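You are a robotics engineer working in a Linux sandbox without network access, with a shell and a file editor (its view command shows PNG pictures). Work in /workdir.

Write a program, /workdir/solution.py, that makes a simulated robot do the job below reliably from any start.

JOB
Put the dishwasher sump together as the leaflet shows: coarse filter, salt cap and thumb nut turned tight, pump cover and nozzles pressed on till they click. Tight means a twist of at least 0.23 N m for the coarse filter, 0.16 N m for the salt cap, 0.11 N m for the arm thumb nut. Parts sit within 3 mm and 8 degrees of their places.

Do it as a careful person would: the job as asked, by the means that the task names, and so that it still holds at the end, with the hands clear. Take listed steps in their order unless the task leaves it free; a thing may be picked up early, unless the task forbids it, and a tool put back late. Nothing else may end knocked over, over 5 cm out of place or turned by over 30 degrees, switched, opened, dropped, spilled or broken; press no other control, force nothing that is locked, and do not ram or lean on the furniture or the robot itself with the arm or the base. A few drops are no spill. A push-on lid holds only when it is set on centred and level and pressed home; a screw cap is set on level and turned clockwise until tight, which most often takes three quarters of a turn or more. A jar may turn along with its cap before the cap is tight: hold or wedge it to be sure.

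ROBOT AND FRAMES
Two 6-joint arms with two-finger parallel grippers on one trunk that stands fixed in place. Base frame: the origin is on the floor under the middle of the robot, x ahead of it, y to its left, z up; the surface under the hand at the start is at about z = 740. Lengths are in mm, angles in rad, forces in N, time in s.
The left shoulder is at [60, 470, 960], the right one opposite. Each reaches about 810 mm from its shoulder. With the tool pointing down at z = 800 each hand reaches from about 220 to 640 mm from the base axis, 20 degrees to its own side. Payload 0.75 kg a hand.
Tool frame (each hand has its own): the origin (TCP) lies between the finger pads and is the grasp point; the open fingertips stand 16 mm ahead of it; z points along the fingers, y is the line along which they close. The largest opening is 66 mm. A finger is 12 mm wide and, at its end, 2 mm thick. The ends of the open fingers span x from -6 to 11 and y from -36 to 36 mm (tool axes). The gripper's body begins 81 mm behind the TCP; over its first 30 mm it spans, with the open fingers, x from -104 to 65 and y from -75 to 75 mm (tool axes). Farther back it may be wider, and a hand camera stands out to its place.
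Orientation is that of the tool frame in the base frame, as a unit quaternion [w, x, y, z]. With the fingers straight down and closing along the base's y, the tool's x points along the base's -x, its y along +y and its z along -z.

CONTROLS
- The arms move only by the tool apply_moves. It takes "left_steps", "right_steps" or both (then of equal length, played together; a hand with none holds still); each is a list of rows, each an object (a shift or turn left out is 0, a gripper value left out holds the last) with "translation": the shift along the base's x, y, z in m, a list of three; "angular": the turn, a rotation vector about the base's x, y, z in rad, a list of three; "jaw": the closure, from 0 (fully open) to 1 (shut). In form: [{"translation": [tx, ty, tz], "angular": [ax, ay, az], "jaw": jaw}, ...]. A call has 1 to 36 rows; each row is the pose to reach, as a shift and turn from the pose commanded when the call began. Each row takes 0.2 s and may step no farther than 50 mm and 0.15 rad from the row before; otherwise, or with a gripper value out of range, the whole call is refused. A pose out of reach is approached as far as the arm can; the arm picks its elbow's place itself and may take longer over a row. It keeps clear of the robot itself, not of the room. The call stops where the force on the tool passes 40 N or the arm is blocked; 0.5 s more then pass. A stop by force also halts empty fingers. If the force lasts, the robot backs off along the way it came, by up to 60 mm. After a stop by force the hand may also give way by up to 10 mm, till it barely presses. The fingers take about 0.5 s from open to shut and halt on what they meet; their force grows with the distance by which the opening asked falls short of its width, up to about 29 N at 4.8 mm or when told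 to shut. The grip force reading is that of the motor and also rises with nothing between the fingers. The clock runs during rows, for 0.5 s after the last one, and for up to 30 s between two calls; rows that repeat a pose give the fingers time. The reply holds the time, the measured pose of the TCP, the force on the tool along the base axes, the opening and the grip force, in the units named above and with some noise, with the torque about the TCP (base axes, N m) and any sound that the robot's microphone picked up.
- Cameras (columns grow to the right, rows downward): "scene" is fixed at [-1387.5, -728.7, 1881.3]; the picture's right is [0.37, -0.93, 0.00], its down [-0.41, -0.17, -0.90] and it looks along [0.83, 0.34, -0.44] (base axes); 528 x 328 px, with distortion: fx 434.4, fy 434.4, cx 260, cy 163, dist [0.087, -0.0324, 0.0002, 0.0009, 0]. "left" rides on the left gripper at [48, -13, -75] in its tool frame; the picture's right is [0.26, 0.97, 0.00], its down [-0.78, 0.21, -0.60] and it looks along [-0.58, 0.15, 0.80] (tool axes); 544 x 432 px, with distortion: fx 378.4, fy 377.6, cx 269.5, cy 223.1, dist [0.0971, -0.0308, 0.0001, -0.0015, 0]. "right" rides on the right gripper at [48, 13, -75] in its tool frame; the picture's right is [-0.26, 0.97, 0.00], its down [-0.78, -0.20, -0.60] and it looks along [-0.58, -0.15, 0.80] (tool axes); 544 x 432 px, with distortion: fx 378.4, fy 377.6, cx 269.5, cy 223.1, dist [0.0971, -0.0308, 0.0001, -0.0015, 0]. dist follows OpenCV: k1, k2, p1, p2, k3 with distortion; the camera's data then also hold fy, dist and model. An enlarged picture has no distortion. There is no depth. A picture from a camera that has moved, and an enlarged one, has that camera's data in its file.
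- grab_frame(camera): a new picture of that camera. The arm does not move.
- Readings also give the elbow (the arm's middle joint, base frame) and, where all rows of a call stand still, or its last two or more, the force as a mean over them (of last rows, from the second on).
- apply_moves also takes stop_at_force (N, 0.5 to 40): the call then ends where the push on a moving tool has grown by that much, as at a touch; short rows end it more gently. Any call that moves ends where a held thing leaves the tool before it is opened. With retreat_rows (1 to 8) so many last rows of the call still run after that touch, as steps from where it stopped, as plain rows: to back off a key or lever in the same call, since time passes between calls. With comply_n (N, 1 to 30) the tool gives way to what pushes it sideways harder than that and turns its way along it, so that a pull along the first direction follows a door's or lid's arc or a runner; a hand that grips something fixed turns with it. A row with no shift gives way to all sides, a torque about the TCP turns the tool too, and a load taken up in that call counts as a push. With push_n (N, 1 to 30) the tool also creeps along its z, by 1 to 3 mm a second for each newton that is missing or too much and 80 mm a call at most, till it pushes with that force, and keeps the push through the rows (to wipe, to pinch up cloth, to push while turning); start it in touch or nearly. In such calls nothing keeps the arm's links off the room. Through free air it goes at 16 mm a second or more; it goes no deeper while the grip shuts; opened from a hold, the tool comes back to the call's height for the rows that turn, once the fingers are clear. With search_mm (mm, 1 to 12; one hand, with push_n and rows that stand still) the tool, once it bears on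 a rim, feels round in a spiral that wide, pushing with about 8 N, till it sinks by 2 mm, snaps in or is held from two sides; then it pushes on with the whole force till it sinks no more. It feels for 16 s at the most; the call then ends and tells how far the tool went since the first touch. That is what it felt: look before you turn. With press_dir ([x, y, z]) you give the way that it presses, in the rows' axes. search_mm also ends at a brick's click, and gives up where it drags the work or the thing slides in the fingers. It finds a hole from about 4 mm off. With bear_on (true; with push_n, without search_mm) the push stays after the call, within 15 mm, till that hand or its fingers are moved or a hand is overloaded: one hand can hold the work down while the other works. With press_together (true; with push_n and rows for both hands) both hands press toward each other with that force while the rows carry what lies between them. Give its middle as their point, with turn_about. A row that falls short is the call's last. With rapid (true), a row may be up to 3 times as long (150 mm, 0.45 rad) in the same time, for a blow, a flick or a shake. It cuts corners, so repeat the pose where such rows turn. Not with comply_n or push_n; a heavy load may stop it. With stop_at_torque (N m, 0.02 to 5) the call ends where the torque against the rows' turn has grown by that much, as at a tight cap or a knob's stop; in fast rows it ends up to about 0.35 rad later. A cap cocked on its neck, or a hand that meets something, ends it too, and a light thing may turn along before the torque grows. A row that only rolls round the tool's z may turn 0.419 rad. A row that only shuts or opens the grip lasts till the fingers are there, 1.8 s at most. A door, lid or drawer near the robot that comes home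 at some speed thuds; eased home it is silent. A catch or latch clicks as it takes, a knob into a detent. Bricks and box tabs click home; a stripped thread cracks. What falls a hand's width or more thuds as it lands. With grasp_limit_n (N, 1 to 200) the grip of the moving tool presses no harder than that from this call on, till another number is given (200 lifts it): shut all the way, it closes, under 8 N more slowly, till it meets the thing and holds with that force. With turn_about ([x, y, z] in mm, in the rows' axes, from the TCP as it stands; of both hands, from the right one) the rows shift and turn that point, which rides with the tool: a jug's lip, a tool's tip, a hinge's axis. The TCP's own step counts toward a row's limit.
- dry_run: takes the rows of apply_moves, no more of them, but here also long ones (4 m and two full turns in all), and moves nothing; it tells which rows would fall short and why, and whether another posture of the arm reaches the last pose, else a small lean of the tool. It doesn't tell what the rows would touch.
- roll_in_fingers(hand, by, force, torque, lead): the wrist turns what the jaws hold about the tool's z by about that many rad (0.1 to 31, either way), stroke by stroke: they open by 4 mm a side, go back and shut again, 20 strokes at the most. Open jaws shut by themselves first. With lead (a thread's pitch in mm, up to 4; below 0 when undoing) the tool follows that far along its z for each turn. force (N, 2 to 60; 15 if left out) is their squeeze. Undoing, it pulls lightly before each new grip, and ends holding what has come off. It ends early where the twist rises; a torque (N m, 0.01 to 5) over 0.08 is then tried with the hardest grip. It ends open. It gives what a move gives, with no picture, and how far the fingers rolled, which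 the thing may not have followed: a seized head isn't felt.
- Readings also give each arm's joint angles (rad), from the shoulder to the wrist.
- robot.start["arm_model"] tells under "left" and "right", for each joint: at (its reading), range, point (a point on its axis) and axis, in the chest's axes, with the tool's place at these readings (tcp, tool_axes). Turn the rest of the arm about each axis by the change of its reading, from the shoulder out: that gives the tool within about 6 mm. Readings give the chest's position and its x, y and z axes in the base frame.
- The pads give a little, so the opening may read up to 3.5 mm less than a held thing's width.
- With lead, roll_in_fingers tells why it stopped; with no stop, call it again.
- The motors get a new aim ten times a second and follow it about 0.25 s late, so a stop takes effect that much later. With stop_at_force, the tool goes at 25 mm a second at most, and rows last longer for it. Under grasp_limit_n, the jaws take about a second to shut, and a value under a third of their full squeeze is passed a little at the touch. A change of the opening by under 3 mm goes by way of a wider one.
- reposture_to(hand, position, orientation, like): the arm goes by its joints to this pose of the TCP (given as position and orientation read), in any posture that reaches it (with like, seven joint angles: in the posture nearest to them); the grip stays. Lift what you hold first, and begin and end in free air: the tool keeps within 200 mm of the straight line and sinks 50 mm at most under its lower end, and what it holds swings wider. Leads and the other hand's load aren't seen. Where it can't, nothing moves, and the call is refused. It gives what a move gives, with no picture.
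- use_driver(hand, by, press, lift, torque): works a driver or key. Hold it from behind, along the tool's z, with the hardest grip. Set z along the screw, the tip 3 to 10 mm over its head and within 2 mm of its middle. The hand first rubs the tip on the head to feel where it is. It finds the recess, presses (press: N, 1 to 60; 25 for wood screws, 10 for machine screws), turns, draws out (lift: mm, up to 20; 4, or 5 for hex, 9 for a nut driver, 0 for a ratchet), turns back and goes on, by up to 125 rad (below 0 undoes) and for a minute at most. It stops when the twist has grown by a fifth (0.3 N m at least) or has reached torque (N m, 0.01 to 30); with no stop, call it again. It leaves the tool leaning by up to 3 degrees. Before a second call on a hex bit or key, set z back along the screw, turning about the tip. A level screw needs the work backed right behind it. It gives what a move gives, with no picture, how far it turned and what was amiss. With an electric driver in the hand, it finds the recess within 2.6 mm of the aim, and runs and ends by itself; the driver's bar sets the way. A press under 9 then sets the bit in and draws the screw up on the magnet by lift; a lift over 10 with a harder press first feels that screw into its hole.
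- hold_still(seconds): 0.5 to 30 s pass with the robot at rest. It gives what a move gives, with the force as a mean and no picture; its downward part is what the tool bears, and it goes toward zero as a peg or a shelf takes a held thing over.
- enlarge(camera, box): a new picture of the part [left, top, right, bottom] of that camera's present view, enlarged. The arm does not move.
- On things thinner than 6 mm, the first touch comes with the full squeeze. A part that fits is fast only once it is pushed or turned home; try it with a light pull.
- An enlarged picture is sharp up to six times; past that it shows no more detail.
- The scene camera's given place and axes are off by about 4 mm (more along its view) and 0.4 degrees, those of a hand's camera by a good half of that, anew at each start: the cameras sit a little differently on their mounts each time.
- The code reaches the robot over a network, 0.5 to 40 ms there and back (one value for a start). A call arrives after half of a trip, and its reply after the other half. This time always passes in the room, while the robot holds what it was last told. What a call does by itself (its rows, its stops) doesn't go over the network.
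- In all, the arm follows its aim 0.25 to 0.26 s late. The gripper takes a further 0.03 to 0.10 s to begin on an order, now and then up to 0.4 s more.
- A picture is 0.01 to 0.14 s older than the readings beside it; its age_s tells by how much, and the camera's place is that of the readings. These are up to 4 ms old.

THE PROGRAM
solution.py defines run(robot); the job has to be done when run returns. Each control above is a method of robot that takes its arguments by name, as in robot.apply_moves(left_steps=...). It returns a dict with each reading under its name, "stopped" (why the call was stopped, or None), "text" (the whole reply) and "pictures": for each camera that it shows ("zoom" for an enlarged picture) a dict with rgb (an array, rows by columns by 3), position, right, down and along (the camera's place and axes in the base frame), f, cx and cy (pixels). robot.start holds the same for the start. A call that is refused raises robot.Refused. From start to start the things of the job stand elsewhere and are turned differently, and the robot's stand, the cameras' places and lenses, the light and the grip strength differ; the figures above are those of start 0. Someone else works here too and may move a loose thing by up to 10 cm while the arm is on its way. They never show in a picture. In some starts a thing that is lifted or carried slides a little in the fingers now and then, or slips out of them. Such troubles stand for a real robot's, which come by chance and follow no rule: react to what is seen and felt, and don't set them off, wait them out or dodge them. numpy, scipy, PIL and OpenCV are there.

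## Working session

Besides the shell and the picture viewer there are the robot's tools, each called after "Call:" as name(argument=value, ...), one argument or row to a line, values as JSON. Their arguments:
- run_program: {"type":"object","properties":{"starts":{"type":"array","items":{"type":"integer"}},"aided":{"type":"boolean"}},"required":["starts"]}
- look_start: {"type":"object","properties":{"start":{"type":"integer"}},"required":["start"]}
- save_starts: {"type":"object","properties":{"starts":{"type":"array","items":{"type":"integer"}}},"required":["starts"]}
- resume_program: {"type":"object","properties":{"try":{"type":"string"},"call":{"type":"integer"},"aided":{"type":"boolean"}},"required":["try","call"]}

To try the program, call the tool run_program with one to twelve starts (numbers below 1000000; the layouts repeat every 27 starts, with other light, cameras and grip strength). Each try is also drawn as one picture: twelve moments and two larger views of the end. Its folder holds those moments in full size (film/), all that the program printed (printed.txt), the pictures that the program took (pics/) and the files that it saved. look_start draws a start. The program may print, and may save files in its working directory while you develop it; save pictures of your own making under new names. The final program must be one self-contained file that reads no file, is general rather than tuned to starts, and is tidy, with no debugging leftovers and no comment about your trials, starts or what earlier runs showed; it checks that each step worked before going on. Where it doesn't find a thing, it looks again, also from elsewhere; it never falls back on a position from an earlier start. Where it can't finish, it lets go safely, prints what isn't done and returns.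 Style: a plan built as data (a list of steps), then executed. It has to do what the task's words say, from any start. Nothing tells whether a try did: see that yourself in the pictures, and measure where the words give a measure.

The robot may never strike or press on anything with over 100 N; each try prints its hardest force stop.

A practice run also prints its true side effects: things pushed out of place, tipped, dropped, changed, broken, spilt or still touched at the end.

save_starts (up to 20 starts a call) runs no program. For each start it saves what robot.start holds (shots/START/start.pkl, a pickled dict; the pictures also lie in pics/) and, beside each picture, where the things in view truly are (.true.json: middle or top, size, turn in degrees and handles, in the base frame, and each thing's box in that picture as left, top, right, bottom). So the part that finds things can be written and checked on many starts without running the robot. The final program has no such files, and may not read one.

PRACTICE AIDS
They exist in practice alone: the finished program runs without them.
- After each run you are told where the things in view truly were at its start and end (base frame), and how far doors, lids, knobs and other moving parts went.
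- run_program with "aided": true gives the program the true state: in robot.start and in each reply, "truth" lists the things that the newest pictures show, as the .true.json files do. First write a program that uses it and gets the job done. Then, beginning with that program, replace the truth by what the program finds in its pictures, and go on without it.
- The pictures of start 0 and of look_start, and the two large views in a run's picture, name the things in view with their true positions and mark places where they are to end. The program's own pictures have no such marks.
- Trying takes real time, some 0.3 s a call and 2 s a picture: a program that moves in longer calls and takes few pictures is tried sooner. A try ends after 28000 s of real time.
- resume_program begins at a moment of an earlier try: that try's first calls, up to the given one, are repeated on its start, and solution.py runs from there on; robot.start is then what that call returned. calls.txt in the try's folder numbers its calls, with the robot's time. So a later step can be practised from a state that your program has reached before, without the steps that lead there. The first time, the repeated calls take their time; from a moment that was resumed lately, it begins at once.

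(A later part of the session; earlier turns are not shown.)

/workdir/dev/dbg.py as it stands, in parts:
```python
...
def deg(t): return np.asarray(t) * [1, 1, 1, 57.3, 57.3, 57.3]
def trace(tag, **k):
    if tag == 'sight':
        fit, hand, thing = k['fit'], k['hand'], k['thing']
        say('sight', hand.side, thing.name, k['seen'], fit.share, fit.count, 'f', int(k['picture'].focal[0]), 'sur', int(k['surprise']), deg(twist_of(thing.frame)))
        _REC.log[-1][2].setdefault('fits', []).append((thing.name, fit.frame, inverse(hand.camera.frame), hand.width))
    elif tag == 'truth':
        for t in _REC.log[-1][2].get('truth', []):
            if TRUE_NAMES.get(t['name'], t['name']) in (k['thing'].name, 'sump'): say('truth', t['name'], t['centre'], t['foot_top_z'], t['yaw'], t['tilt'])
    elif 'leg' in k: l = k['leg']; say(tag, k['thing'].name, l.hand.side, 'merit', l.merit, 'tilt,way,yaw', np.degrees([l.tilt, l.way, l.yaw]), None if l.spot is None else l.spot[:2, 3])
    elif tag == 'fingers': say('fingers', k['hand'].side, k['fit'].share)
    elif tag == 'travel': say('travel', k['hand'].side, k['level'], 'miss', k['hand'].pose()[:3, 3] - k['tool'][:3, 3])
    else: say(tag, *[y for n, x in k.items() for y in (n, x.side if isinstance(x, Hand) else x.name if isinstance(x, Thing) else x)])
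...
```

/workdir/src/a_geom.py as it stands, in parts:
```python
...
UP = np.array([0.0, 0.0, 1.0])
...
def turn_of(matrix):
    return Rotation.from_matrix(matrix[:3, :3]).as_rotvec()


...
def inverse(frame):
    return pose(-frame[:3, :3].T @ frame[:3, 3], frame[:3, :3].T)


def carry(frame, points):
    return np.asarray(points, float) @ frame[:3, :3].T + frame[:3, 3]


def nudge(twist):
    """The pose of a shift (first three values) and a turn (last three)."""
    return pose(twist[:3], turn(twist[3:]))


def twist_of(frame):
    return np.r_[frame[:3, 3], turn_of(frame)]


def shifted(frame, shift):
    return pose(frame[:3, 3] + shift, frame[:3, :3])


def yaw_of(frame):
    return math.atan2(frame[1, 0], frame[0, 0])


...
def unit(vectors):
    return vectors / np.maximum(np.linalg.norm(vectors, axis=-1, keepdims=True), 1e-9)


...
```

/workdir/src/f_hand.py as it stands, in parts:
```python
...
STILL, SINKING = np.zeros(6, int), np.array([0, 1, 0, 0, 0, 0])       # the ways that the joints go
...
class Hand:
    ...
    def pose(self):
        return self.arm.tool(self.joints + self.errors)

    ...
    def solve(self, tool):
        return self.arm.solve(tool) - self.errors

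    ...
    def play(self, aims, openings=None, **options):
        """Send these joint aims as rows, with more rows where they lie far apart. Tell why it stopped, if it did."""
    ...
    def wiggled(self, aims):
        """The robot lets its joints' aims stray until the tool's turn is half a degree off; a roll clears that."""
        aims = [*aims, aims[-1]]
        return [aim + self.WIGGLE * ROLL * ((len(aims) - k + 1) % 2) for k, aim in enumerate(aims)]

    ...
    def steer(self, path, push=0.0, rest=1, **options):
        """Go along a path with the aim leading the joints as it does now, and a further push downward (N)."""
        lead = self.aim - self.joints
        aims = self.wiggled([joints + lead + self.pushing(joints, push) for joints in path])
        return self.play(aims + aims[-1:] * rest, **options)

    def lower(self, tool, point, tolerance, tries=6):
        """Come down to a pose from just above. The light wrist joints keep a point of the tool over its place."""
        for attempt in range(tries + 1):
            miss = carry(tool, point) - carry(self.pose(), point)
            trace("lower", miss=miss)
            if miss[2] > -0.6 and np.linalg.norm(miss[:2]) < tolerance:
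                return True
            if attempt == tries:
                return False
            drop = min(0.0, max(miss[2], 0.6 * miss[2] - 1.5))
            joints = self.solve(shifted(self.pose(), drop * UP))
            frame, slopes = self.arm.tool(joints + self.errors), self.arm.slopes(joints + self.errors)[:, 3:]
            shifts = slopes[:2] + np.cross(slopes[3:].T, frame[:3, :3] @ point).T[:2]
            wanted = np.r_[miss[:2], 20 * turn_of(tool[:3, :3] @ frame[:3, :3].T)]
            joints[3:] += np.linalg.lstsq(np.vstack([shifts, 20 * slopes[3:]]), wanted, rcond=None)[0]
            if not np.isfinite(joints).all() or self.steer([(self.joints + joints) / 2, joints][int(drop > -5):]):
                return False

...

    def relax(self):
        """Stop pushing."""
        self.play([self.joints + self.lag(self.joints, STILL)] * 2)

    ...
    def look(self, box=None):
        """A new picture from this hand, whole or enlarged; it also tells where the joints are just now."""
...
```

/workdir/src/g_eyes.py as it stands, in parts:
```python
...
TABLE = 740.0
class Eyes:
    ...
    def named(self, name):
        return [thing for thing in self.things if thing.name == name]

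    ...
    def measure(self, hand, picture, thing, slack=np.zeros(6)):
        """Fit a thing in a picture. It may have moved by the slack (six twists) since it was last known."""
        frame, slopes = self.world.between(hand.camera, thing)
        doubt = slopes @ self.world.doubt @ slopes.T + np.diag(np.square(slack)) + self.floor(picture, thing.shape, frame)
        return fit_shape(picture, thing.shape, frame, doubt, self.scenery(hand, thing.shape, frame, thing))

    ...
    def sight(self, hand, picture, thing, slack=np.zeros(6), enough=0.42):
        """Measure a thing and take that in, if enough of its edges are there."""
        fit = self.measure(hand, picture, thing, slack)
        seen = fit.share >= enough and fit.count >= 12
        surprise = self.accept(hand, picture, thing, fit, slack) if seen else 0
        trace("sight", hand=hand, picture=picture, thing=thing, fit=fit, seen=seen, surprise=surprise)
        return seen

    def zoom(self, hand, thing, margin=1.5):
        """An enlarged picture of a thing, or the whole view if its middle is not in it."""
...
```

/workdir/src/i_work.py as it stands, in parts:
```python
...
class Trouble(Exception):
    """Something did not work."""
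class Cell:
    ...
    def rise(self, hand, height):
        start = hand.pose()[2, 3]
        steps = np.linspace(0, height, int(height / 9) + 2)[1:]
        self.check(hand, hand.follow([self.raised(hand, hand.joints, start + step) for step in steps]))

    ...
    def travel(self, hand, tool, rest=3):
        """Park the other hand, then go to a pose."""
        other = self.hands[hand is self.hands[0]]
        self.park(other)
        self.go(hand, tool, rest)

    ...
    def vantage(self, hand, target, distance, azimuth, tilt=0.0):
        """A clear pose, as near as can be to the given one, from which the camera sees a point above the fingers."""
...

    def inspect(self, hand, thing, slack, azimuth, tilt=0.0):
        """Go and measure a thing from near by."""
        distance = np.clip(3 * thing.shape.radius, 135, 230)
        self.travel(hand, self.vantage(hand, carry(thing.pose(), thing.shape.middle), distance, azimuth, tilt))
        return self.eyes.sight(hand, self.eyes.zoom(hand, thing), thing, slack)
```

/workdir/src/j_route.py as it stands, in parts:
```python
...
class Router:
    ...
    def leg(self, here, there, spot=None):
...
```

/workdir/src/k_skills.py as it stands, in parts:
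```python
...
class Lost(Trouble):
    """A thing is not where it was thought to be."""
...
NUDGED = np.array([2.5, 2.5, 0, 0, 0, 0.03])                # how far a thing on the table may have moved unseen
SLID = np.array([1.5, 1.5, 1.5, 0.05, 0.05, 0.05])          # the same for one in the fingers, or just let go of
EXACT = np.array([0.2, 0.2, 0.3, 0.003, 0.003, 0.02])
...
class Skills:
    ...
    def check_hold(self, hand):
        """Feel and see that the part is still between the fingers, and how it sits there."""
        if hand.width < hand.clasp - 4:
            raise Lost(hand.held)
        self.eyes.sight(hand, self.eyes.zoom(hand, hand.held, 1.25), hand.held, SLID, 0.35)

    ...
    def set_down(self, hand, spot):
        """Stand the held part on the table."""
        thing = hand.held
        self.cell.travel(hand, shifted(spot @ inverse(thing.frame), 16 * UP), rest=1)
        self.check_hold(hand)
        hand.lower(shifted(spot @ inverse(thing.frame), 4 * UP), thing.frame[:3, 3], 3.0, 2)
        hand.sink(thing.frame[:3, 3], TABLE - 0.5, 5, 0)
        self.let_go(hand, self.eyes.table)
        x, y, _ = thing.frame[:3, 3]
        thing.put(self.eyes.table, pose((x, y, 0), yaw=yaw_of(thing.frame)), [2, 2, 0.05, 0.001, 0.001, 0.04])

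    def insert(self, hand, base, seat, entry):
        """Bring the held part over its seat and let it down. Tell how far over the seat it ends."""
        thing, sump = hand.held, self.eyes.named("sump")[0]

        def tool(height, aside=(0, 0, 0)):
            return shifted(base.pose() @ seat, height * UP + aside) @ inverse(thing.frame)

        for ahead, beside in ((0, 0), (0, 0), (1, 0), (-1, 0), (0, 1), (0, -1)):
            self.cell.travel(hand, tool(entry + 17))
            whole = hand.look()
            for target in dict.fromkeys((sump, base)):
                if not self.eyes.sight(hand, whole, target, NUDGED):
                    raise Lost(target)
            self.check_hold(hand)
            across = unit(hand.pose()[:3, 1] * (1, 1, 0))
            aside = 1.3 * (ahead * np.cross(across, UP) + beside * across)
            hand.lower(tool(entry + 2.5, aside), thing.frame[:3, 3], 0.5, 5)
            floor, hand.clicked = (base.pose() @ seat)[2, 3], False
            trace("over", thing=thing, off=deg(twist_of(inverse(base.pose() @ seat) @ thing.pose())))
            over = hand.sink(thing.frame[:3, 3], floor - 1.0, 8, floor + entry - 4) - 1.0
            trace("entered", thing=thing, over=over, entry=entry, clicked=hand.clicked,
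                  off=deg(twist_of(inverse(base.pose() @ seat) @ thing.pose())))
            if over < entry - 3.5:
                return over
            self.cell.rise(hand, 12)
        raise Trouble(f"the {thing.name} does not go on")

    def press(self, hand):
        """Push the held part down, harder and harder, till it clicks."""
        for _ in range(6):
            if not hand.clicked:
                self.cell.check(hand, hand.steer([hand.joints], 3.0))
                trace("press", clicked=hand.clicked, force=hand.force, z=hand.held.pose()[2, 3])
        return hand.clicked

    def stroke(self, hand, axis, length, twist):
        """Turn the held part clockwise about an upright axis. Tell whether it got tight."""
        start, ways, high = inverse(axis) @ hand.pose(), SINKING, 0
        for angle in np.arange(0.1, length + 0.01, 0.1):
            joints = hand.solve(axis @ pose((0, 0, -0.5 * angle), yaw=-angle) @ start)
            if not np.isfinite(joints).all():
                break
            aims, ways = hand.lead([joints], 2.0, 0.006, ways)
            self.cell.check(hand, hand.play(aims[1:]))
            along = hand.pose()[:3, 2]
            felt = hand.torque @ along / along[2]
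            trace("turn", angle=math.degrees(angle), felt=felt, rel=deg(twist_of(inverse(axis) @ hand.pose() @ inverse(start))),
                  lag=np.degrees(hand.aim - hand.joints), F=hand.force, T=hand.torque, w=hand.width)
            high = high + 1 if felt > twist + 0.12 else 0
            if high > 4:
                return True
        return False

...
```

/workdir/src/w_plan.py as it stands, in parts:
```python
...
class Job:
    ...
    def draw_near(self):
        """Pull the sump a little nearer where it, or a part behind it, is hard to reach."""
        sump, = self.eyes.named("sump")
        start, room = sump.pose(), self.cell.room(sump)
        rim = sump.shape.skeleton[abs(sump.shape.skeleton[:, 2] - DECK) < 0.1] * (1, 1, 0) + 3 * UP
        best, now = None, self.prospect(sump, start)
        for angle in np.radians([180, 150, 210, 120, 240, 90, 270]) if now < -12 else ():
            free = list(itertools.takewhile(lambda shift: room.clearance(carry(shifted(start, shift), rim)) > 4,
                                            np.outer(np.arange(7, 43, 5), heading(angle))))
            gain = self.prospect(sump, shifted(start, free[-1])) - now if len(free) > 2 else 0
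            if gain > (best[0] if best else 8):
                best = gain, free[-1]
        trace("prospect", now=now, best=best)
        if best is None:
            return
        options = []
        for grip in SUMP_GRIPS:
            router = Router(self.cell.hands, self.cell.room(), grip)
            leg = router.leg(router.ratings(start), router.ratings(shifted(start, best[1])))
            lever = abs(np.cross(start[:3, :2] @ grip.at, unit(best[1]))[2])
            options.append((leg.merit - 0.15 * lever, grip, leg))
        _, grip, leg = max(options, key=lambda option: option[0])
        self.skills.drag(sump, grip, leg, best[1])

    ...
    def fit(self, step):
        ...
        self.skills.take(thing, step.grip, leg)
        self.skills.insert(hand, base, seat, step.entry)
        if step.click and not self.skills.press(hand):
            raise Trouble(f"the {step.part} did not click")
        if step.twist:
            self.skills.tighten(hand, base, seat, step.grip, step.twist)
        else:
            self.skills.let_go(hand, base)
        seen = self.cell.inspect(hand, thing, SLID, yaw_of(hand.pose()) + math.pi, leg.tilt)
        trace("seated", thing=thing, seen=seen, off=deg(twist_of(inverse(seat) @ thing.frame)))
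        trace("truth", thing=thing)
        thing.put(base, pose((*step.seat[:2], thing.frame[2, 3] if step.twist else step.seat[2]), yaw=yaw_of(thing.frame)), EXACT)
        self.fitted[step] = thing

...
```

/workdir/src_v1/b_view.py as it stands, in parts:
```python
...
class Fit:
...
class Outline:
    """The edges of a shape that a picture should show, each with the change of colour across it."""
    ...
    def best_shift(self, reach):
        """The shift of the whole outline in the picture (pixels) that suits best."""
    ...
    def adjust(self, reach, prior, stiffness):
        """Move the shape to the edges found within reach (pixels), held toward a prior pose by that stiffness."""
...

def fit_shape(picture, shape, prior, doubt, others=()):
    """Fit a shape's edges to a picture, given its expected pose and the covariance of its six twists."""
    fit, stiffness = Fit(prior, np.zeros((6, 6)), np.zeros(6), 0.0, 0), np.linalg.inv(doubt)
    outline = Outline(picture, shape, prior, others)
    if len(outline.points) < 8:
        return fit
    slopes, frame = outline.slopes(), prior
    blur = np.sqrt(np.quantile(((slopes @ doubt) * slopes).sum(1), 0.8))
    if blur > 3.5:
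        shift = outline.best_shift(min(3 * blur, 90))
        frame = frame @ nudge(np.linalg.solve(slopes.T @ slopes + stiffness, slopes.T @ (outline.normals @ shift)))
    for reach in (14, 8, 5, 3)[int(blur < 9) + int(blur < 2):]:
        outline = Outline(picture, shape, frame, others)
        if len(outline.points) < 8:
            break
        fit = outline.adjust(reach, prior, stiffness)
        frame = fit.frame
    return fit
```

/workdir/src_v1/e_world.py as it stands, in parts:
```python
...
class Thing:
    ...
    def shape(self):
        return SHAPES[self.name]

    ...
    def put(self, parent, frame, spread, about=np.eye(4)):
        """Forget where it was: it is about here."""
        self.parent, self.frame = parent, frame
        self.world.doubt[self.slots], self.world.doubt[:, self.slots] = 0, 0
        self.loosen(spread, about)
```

```bash
cd /workdir && cp -r src src_v2 && python3 - <<'EOF'
import re
def sub(path, old, new):
    s=open(path).read(); assert s.count(old)==1,(path,old[:60],s.count(old)); open(path,'w').write(s.replace(old,new))
s=open('src/b_view.py').read()
s=s[:s.index('def fit_shape')]+'''def fit_from(picture, shape, frame, prior, stiffness, blur, others):
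    """Fit a shape's edges, beginning at a pose that may be off by the blur (pixels)."""
    fit = Fit(prior, np.zeros((6, 6)), np.zeros(6), 0.0, 0)
    for stage, reach in enumerate((14, 8, 5, 3)[int(blur < 9) + int(blur < 2):]):
        outline = Outline(picture, shape, frame, others)
        if stage == 0 and blur > 3.5 and len(outline.points) >= 8:
            slopes, across = outline.slopes(), outline.normals @ outline.best_shift(min(3 * blur, 90))
            frame = frame @ nudge(np.linalg.solve(slopes.T @ slopes + stiffness, slopes.T @ across))
            outline = Outline(picture, shape, frame, others)
        if len(outline.points) < 8:
            break
        fit = outline.adjust(reach, prior, stiffness)
        frame = fit.frame
    return fit


def fit_shape(picture, shape, prior, doubt, others=()):
    """Fit a shape's edges to a picture, given its expected pose and the covariance of its six twists."""
    best, outline = Fit(prior, np.zeros((6, 6)), np.zeros(6), 0.0, 0), Outline(picture, shape, prior, others)
    if len(outline.points) < 8:
        return best
    root = np.linalg.cholesky(doubt)
    moves = outline.slopes() @ root
    blur = np.quantile(np.linalg.norm(moves, axis=1), 0.8)
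    bends = moves - outline.normals @ np.linalg.lstsq(outline.normals, moves, rcond=None)[0]
    _, sizes, modes = np.linalg.svd(bends / math.sqrt(len(bends)), full_matrices=False)
    for twist in [np.zeros(6), *(way * root @ mode for mode in modes[sizes > 1.5] for way in (-1.5, 1.5))]:
        fit = fit_from(picture, shape, prior @ nudge(twist), prior, np.linalg.inv(doubt), blur, others)
        if fit.share > best.share + 0.03:
            best = fit
        if best.share > 0.75:
            break
    return best
'''
open('src/b_view.py','w').write(s)

s=open('src/f_hand.py').read()
a,b=s.index('    def lower('),s.index('    def relax(')
s=s[:a]+'''    def centred(self, joints, tool, point):
        """These joints, with the light wrist turned so that a point of the tool is over its place in a pose."""
        frame, slopes = self.arm.tool(joints + self.errors), self.arm.slopes(joints + self.errors)[:, 3:]
        shifts = slopes[:2] + np.cross(slopes[3:].T, frame[:3, :3] @ point).T[:2]
        wanted = np.r_[(carry(tool, point) - carry(frame, point))[:2], 20 * turn_of(tool[:3, :3] @ frame[:3, :3].T)]
        return joints + np.r_[0, 0, 0, np.linalg.lstsq(np.vstack([shifts, 20 * slopes[3:]]), wanted, rcond=None)[0]]

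    def lower(self, tool, point, tolerance, tries):
        """Come down to a pose from just above, with a point of the tool kept over its place."""
        for _ in range(tries):
            miss = carry(tool, point) - carry(self.pose(), point)
            trace("lower", miss=miss)
            drop = min(0.0, max(miss[2], 0.6 * miss[2] - 1.5))
            joints = self.solve(shifted(self.pose(), drop * UP))
            if miss[2] > -1 and np.linalg.norm(miss[:2]) < tolerance or not np.isfinite(joints).all():
                return
            joints = self.centred(joints, tool, point)
            if self.steer([(self.joints + joints) / 2, joints][int(drop > -5):]):
                return

    def enter(self, tool, point, level):
        """Creep down by the shoulder alone, the wrist keeping a point over its place, till that is as low as the level.
        Tell whether it got there."""
        due = carry(self.pose(), point)[2]
        while True:
            height = carry(self.pose(), point)[2]
            trace("enter", over=height - level, behind=height - due, force=self.force, miss=(carry(tool, point) - carry(self.pose(), point))[:2])
            if height <= level or height - due > 7 or self.clicked:
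                return height <= level or self.clicked
            step = -2.5 * SINKING / self.arm.slopes(self.joints)[2, 1]
            due -= 2.5
            if self.steer([self.centred(self.joints + step / 2, tool, point) + step / 2]):
                return False

    def sink(self, point, floor, patience):
        """Go straight down till a point of the tool is as low as the floor, or trails its aim by the patience (mm)."""
        first, lead, asked = self.pose(), self.aim - self.joints, 0.0
        while True:
            height = carry(self.pose(), point)[2]
            behind = asked - (carry(first, point)[2] - height)
            trace("sink", over=height - floor, behind=behind, force=self.force, aside=(carry(self.pose(), point) - carry(first, point))[:2])
            if height <= floor or behind > patience or self.clicked:
                return
            asked += np.clip(height - floor - behind, 3.5, 14)
            aim = self.solve(shifted(first, -asked * UP)) + lead
            if not np.isfinite(aim).all() or self.play(self.wiggled([aim]) + [aim]):
                return

'''+s[b:]
open('src/f_hand.py','w').write(s)

s=open('src/k_skills.py').read()
s=s.replace("hand.sink(thing.frame[:3, 3], TABLE - 0.5, 5, 0)","hand.sink(thing.frame[:3, 3], TABLE - 0.5, 5)")
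a,b=s.index('    def insert('),s.index('    def press(')
s=s[:a]+'''    def insert(self, hand, base, seat, entry):
        """Bring the held part over its seat and let it down. Tell how far over the seat it ends."""
        thing, sump = hand.held, self.eyes.named("sump")[0]

        def tool(height, aside=(0, 0, 0)):
            return shifted(base.pose() @ seat, height * UP + aside) @ inverse(thing.frame)

        for ahead, beside in ((0, 0), (0, 0), (1, 0), (-1, 0), (0, 1), (0, -1), (0, 0), (0, 0)):
            for _ in range(2):
                self.cell.travel(hand, tool(entry + 19))
                whole = hand.look()
                for target in dict.fromkeys((sump, base)):
                    if not self.eyes.sight(hand, whole, target, NUDGED):
                        raise Lost(target)
                self.check_hold(hand)
                if np.linalg.norm(turn_of(inverse(hand.pose()) @ tool(0))) < 0.03:
                    break
            across = unit(hand.pose()[:3, 1] * (1, 1, 0))
            goal = tool(entry + 5, 1.2 * (ahead * np.cross(across, UP) + beside * across))
            floor, foot, hand.clicked = (base.pose() @ seat)[2, 3], thing.frame[:3, 3], False
            hand.lower(goal, foot, 0.8, 4)
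            entered = hand.enter(goal, foot, floor + entry - 3.5)
            if entered:
                hand.sink(foot, floor - 1.0, 7)
            trace("entered", thing=thing, entered=entered, entry=entry, clicked=hand.clicked,
                  off=deg(twist_of(inverse(base.pose() @ seat) @ thing.pose())))
            if entered:
                return thing.pose()[2, 3] - floor
            self.cell.rise(hand, 12)
        raise Trouble(f"the {thing.name} does not go on")

'''+s[b:]
s=s.replace("np.arange(0.1, length + 0.01, 0.1):\n            joints = hand.solve(axis","np.linspace(0, length, int(length / 0.2) + 2)[1:]:\n            joints = hand.solve(axis")
s=s.replace("if high > 4:","if high > 2:")
open('src/k_skills.py','w').write(s)
sub('src/w_plan.py',"np.arange(7, 43, 5)","np.arange(7, 38, 5)")
sub('src/w_plan.py','''        seen = self.cell.inspect(hand, thing, SLID, yaw_of(hand.pose()) + math.pi, leg.tilt)
        trace("seated", thing=thing, seen=seen, off=deg(twist_of(inverse(seat) @ thing.frame)))
        trace("truth", thing=thing)
        thing.put(base, pose((*step.seat[:2], thing.frame[2, 3] if step.twist else step.seat[2]), yaw=yaw_of(thing.frame)), EXACT)
''','''        self.cell.view(hand, thing, yaw_of(hand.pose()) + math.pi, leg.tilt)
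        self.eyes.sight(hand, hand.look(), base, NUDGED)
        picture = self.eyes.zoom(hand, thing)
        free = self.eyes.measure(hand, picture, thing, SLID)
        thing.put(base, pose((*step.seat[:2], thing.frame[2, 3] if step.twist else step.seat[2]), yaw=yaw_of(thing.frame)), EXACT)
        home = self.eyes.measure(hand, picture, thing, [0.5, 0.5, 0.3, 0.01, 0.01, 0.02])
        view = inverse(base.pose() @ seat) @ hand.camera.pose()
        trace("seated", thing=thing, free=free.share, off=deg(twist_of(view @ free.frame)), home=home.share, at=deg(twist_of(view @ home.frame)))
        trace("truth", thing=thing)
''')
sub('src/i_work.py','''    def inspect(self, hand, thing, slack, azimuth, tilt=0.0):
        """Go and measure a thing from near by."""
        distance = np.clip(3 * thing.shape.radius, 135, 230)
        self.travel(hand, self.vantage(hand, carry(thing.pose(), thing.shape.middle), distance, azimuth, tilt))
''','''    def view(self, hand, thing, azimuth, tilt=0.0):
        """Go where a thing is seen from near by."""
        distance = np.clip(3 * thing.shape.radius, 135, 230)
        self.travel(hand, self.vantage(hand, carry(thing.pose(), thing.shape.middle), distance, azimuth, tilt))

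    def inspect(self, hand, thing, slack, azimuth, tilt=0.0):
        self.view(hand, thing, azimuth, tilt)
''')
EOF
sed -i "s/in (k\['thing'\].name, 'sump')/in (k['thing'].name, 'sump', 'spray arm')/" dev/dbg.py; ./mk.sh dev/z0.py
```

```text
(no output)
```

Call:
run_program(
  starts=[9,22,1,4],
  aided=true,
)

```text
start 9: the program ran to its end; ended at 1000 s after 778 calls; force stops 0; side effects: none; picture: runs/025_start9/film.png
truly, at the start (base frame, mm): dishwasher sump middle [525.0, 85.0, 798.0], turned -90.0 degrees; sump seal middle [418.0, 256.0, 751.0], turned -87.0 degrees; flat screen middle [575.0, 313.0, 750.0], turned -98.0 degrees; fine filter middle [325.0, 313.0, 769.0], turned -151.0 degrees; pump impeller middle [389.0, 154.0, 753.0], turned 25.0 degrees; spray arm middle [310.0, 95.0, 750.0], turned -90.0 degrees; coarse filter middle [580.0, -135.0, 773.0], turned 96.0 degrees; pump cover middle [380.0, 21.0, 756.0], turned -105.0 degrees; salt cap middle [474.0, -136.0, 750.0], turned 163.0 degrees; arm thumb nut middle [370.0, -147.0, 749.0], turned 121.0 degrees; orange nozzle middle [345.0, -98.0, 749.0], turned 79.0 degrees; blue nozzle middle [524.0, -62.0, 747.0], turned 97.0 degrees; orange nozzle middle [401.0, 81.0, 749.0], turned -20.0 degrees; yellow baby bottle middle [400.0, -255.0, 796.0], turned -90.0 degrees; bottle teat middle [315.0, -250.0, 758.0], turned -90.0 degrees; green baby bottle middle [485.0, -255.0, 796.0], turned -90.0 degrees
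truly, at the end (base frame, mm): dishwasher sump middle [510.0, 90.0, 798.0], turned -90.0 degrees; flat screen middle [510.0, 158.0, 800.0], turned -91.0 degrees; spray arm middle [544.0, 80.0, 842.0], turned -90.0 degrees; coarse filter middle [503.0, 158.0, 795.0], turned -48.0 degrees; pump cover middle [466.0, 80.0, 802.0], turned -91.0 degrees; salt cap middle [478.0, 4.0, 798.0], turned -56.0 degrees; arm thumb nut middle [544.0, 80.0, 865.0], turned 140.0 degrees; pink baby bottle middle [570.0, -255.0, 796.0], turned -90.0 degrees; green baby bottle middle [485.0, -255.0, 796.0], turned -90.0 degrees; yellow baby bottle middle [400.0, -255.0, 796.0], turned -90.0 degrees; sump leaflet middle [758.0, 63.0, 873.0], turned -90.0 degrees; outlet pipe middle [310.0, 455.0, 777.0], turned -90.0 degrees; trap cup middle [393.0, 417.0, 764.0], turned -90.0 degrees; dip tube middle [395.0, 497.0, 774.0], turned -90.0 degrees; bottle teat middle [315.0, -250.0, 758.0], turned -90.0 degrees; trap body middle [485.0, 461.0, 777.0], turned -90.0 degrees
le "solution.py", line 1578, in recover
    self.finder.seek(trouble.thing.name, trouble.thing.pose()[:3, 3])
    ~~~~~~~~~~~~~~~~^^^^^^^^^^^^^^^^^^^^^^^^^^^^^^^^^^^^^^^^^^^^^^^^^
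  File "solution.py", line 1678, in seek
    raise Trouble('not found ' + name)
<run_path>.Trouble: not found thumb nut

start 22: the program ran to its end; ended at 689 s after 507 calls; force stops 0; side effects: none; picture: runs/025_start22/film.png
truly, at the start (base frame, mm): dishwasher sump middle [525.0, -65.0, 798.0], turned -90.0 degrees; sump seal middle [415.0, 159.0, 751.0], turned -65.0 degrees; flat screen middle [579.0, 148.0, 750.0], turned -35.0 degrees; fine filter middle [304.0, 220.0, 769.0], turned 8.0 degrees; pump impeller middle [691.0, -340.0, 753.0], turned 81.0 degrees; bearing ring middle [340.0, -320.0, 744.0], turned -26.0 degrees; spray arm middle [310.0, -55.0, 750.0], turned -90.0 degrees; coarse filter middle [632.0, -248.0, 773.0], turned 48.0 degrees; pump cover middle [472.0, -258.0, 756.0], turned -54.0 degrees; salt cap middle [341.0, -241.0, 750.0], turned 129.0 degrees; arm thumb nut middle [275.0, -346.0, 749.0], turned 101.0 degrees; blue nozzle middle [369.0, -1.0, 747.0], turned -29.0 degrees; orange nozzle middle [640.0, -81.0, 749.0], turned -146.0 degrees; blue nozzle middle [356.0, 63.0, 747.0], turned -142.0 degrees; orange nozzle middle [265.0, -105.0, 749.0], turned 33.0 degrees; seal rest middle [415.0, 159.0, 744.0], turned -65.0 degrees
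truly, at the end (base frame, mm): dishwasher sump middle [481.0, -64.0, 798.0], turned -92.0 degrees; sump seal middle [476.0, 4.0, 788.0], turned -64.0 degrees; flat screen middle [483.0, 4.0, 800.0], turned -92.0 degrees; fine filter middle [476.0, 5.0, 779.0], turned 8.0 degrees; bearing ring middle [515.0, -75.0, 828.0], turned -3.0 degrees; spray arm middle [310.0, -55.0, 750.0], turned -90.0 degrees; coarse filter middle [498.0, 196.0, 773.0], turned 33.0 degrees; pump cover middle [436.0, -72.0, 802.0], turned 28.0 degrees; salt cap middle [445.0, -149.0, 798.0], turned 127.0 degrees; arm thumb nut middle [275.0, -346.0, 749.0], turned 101.0 degrees; blue nozzle middle [369.0, -1.0, 747.0], turned -29.0 degrees; orange nozzle middle [640.0, -81.0, 749.0], turned -146.0 degrees; orange nozzle middle [265.0, -105.0, 749.0], turned 33.0 degrees; yellow baby bottle middle [400.0, -405.0, 796.0], turned -90.0 degrees; bottle teat middle [315.0, -400.0, 758.0], turned -90.0 degrees; green baby bottle middle [485.0, -405.0, 796.0], turned -90.0 degrees
failed coarse filter

start 1: the program ran to its end; ended at 810 s after 616 calls; force stops 0; side effects: none; picture: runs/025_start1/film.png
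truly, at the start (base frame, mm): dishwasher sump middle [519.0, -60.0, 798.0], turned -84.0 degrees; sump seal middle [431.0, 188.0, 751.0], turned -90.0 degrees; flat screen middle [578.0, 138.0, 750.0], turned -100.0 degrees; fine filter middle [310.0, 244.0, 769.0], turned 95.0 degrees; pump impeller middle [477.0, -233.0, 753.0], turned -132.0 degrees; bearing ring middle [316.0, -108.0, 744.0], turned -59.0 degrees; spray arm middle [391.0, -65.0, 750.0], turned -91.0 degrees; coarse filter middle [594.0, -257.0, 773.0], turned 69.0 degrees; pump cover middle [457.0, -305.0, 756.0], turned -77.0 degrees; salt cap middle [361.0, -308.0, 750.0], turned -141.0 degrees; arm thumb nut middle [284.0, -308.0, 749.0], turned 69.0 degrees; blue nozzle middle [240.0, -31.0, 747.0], turned 62.0 degrees; orange nozzle middle [390.0, 98.0, 749.0], turned -104.0 degrees; blue nozzle middle [306.0, -196.0, 747.0], turned 168.0 degrees; orange nozzle middle [331.0, 76.0, 749.0], turned -13.0 degrees; seal rest middle [431.0, 188.0, 744.0], turned -90.0 degrees
truly, at the end (base frame, mm): dishwasher sump middle [517.0, -59.0, 798.0], turned -84.0 degrees; flat screen middle [509.0, 9.0, 800.0], turned -84.0 degrees; fine filter middle [502.0, 8.0, 779.0], turned 96.0 degrees; spray arm middle [552.0, -64.0, 842.0], turned -84.0 degrees; coarse filter middle [502.0, 8.0, 795.0], turned -90.0 degrees; pump cover middle [474.0, -73.0, 802.0], turned 35.0 degrees; salt cap middle [494.0, -148.0, 798.0], turned -174.0 degrees; arm thumb nut middle [533.0, -39.0, 801.0], turned 6.0 degrees; blue nozzle middle [240.0, -31.0, 747.0], turned 62.0 degrees; orange nozzle middle [390.0, 98.0, 749.0], turned -104.0 degrees; blue nozzle middle [306.0, -196.0, 747.0], turned 168.0 degrees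; orange nozzle middle [331.0, 76.0, 749.0], turned -13.0 degrees; sump leaflet middle [783.0, -67.0, 873.0], turned -89.0 degrees; pink baby bottle middle [570.0, -405.0, 796.0], turned -90.0 degrees; green baby bottle middle [485.0, -405.0, 796.0], turned -90.0 degrees; dip tube middle [395.0, 347.0, 774.0], turned -90.0 degrees
le "solution.py", line 1578, in recover
    self.finder.seek(trouble.thing.name, trouble.thing.pose()[:3, 3])
    ~~~~~~~~~~~~~~~~^^^^^^^^^^^^^^^^^^^^^^^^^^^^^^^^^^^^^^^^^^^^^^^^^
  File "solution.py", line 1678, in seek
    raise Trouble('not found ' + name)
<run_path>.Trouble: not found thumb nut

start 4: the program ran to its end; ended at 849 s after 635 calls; force stops 0; side effects: none; picture: runs/025_start4/film.png
truly, at the start (base frame, mm): dishwasher sump middle [523.0, 4.0, 798.0], turned -98.0 degrees; sump seal middle [397.0, 222.0, 751.0], turned -95.0 degrees; flat screen middle [545.0, 195.0, 750.0], turned -90.0 degrees; fine filter middle [316.0, 213.0, 769.0], turned 26.0 degrees; pump impeller middle [322.0, -172.0, 753.0], turned -132.0 degrees; bearing ring middle [455.0, -164.0, 744.0], turned 150.0 degrees; spray arm middle [310.0, -5.0, 750.0], turned -90.0 degrees; coarse filter middle [594.0, -283.0, 773.0], turned -10.0 degrees; pump cover middle [484.0, -234.0, 756.0], turned -27.0 degrees; salt cap middle [370.0, -249.0, 750.0], turned -108.0 degrees; arm thumb nut middle [257.0, -163.0, 749.0], turned 107.0 degrees; blue nozzle middle [494.0, 280.0, 747.0], turned -138.0 degrees; blue nozzle middle [384.0, -6.0, 747.0], turned -108.0 degrees; orange nozzle middle [371.0, 43.0, 749.0], turned -26.0 degrees; trap cup middle [393.0, 317.0, 764.0], turned -90.0 degrees; seal rest middle [397.0,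 222.0, 744.0], turned -95.0 degrees
truly, at the end (base frame, mm): dishwasher sump middle [515.0, -4.0, 798.0], turned -101.0 degrees; flat screen middle [528.0, 63.0, 800.0], turned -101.0 degrees; spray arm middle [545.0, -20.0, 842.0], turned -100.0 degrees; coarse filter middle [520.0, 65.0, 795.0], turned -130.0 degrees; pump cover middle [469.0, -5.0, 802.0], turned -12.0 degrees; salt cap middle [466.0, -82.0, 798.0], turned -122.0 degrees; arm thumb nut middle [546.0, -20.0, 865.0], turned -107.0 degrees; sump leaflet middle [774.0, -33.0, 873.0], turned -93.0 degrees; pink baby bottle middle [569.0, -357.0, 796.0], turned -90.0 degrees; yellow baby bottle middle [400.0, -355.0, 796.0], turned -90.0 degrees; outlet pipe middle [310.0, 355.0, 777.0], turned -90.0 degrees; dip tube middle [395.0, 397.0, 774.0], turned -90.0 degrees; upturned half bowl middle [460.0, 535.0, 793.0], turned -90.0 degrees; trap cup middle [393.0, 317.0, 764.0], turned -90.0 degrees; trap body middle [485.0, 361.0, 777.0], turned -90.0 degrees; bottle teat middle [315.0, -350.0, 758.0], turned -90.0 degrees
le "solution.py", line 1578, in recover
    self.finder.seek(trouble.thing.name, trouble.thing.pose()[:3, 3])
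    ~~~~~~~~~~~~~~~~^^^^^^^^^^^^^^^^^^^^^^^^^^^^^^^^^^^^^^^^^^^^^^^^^
  File "solution.py", line 1678, in seek
    raise Trouble('not found ' + name)
<run_path>.Trouble: not found thumb nut
```

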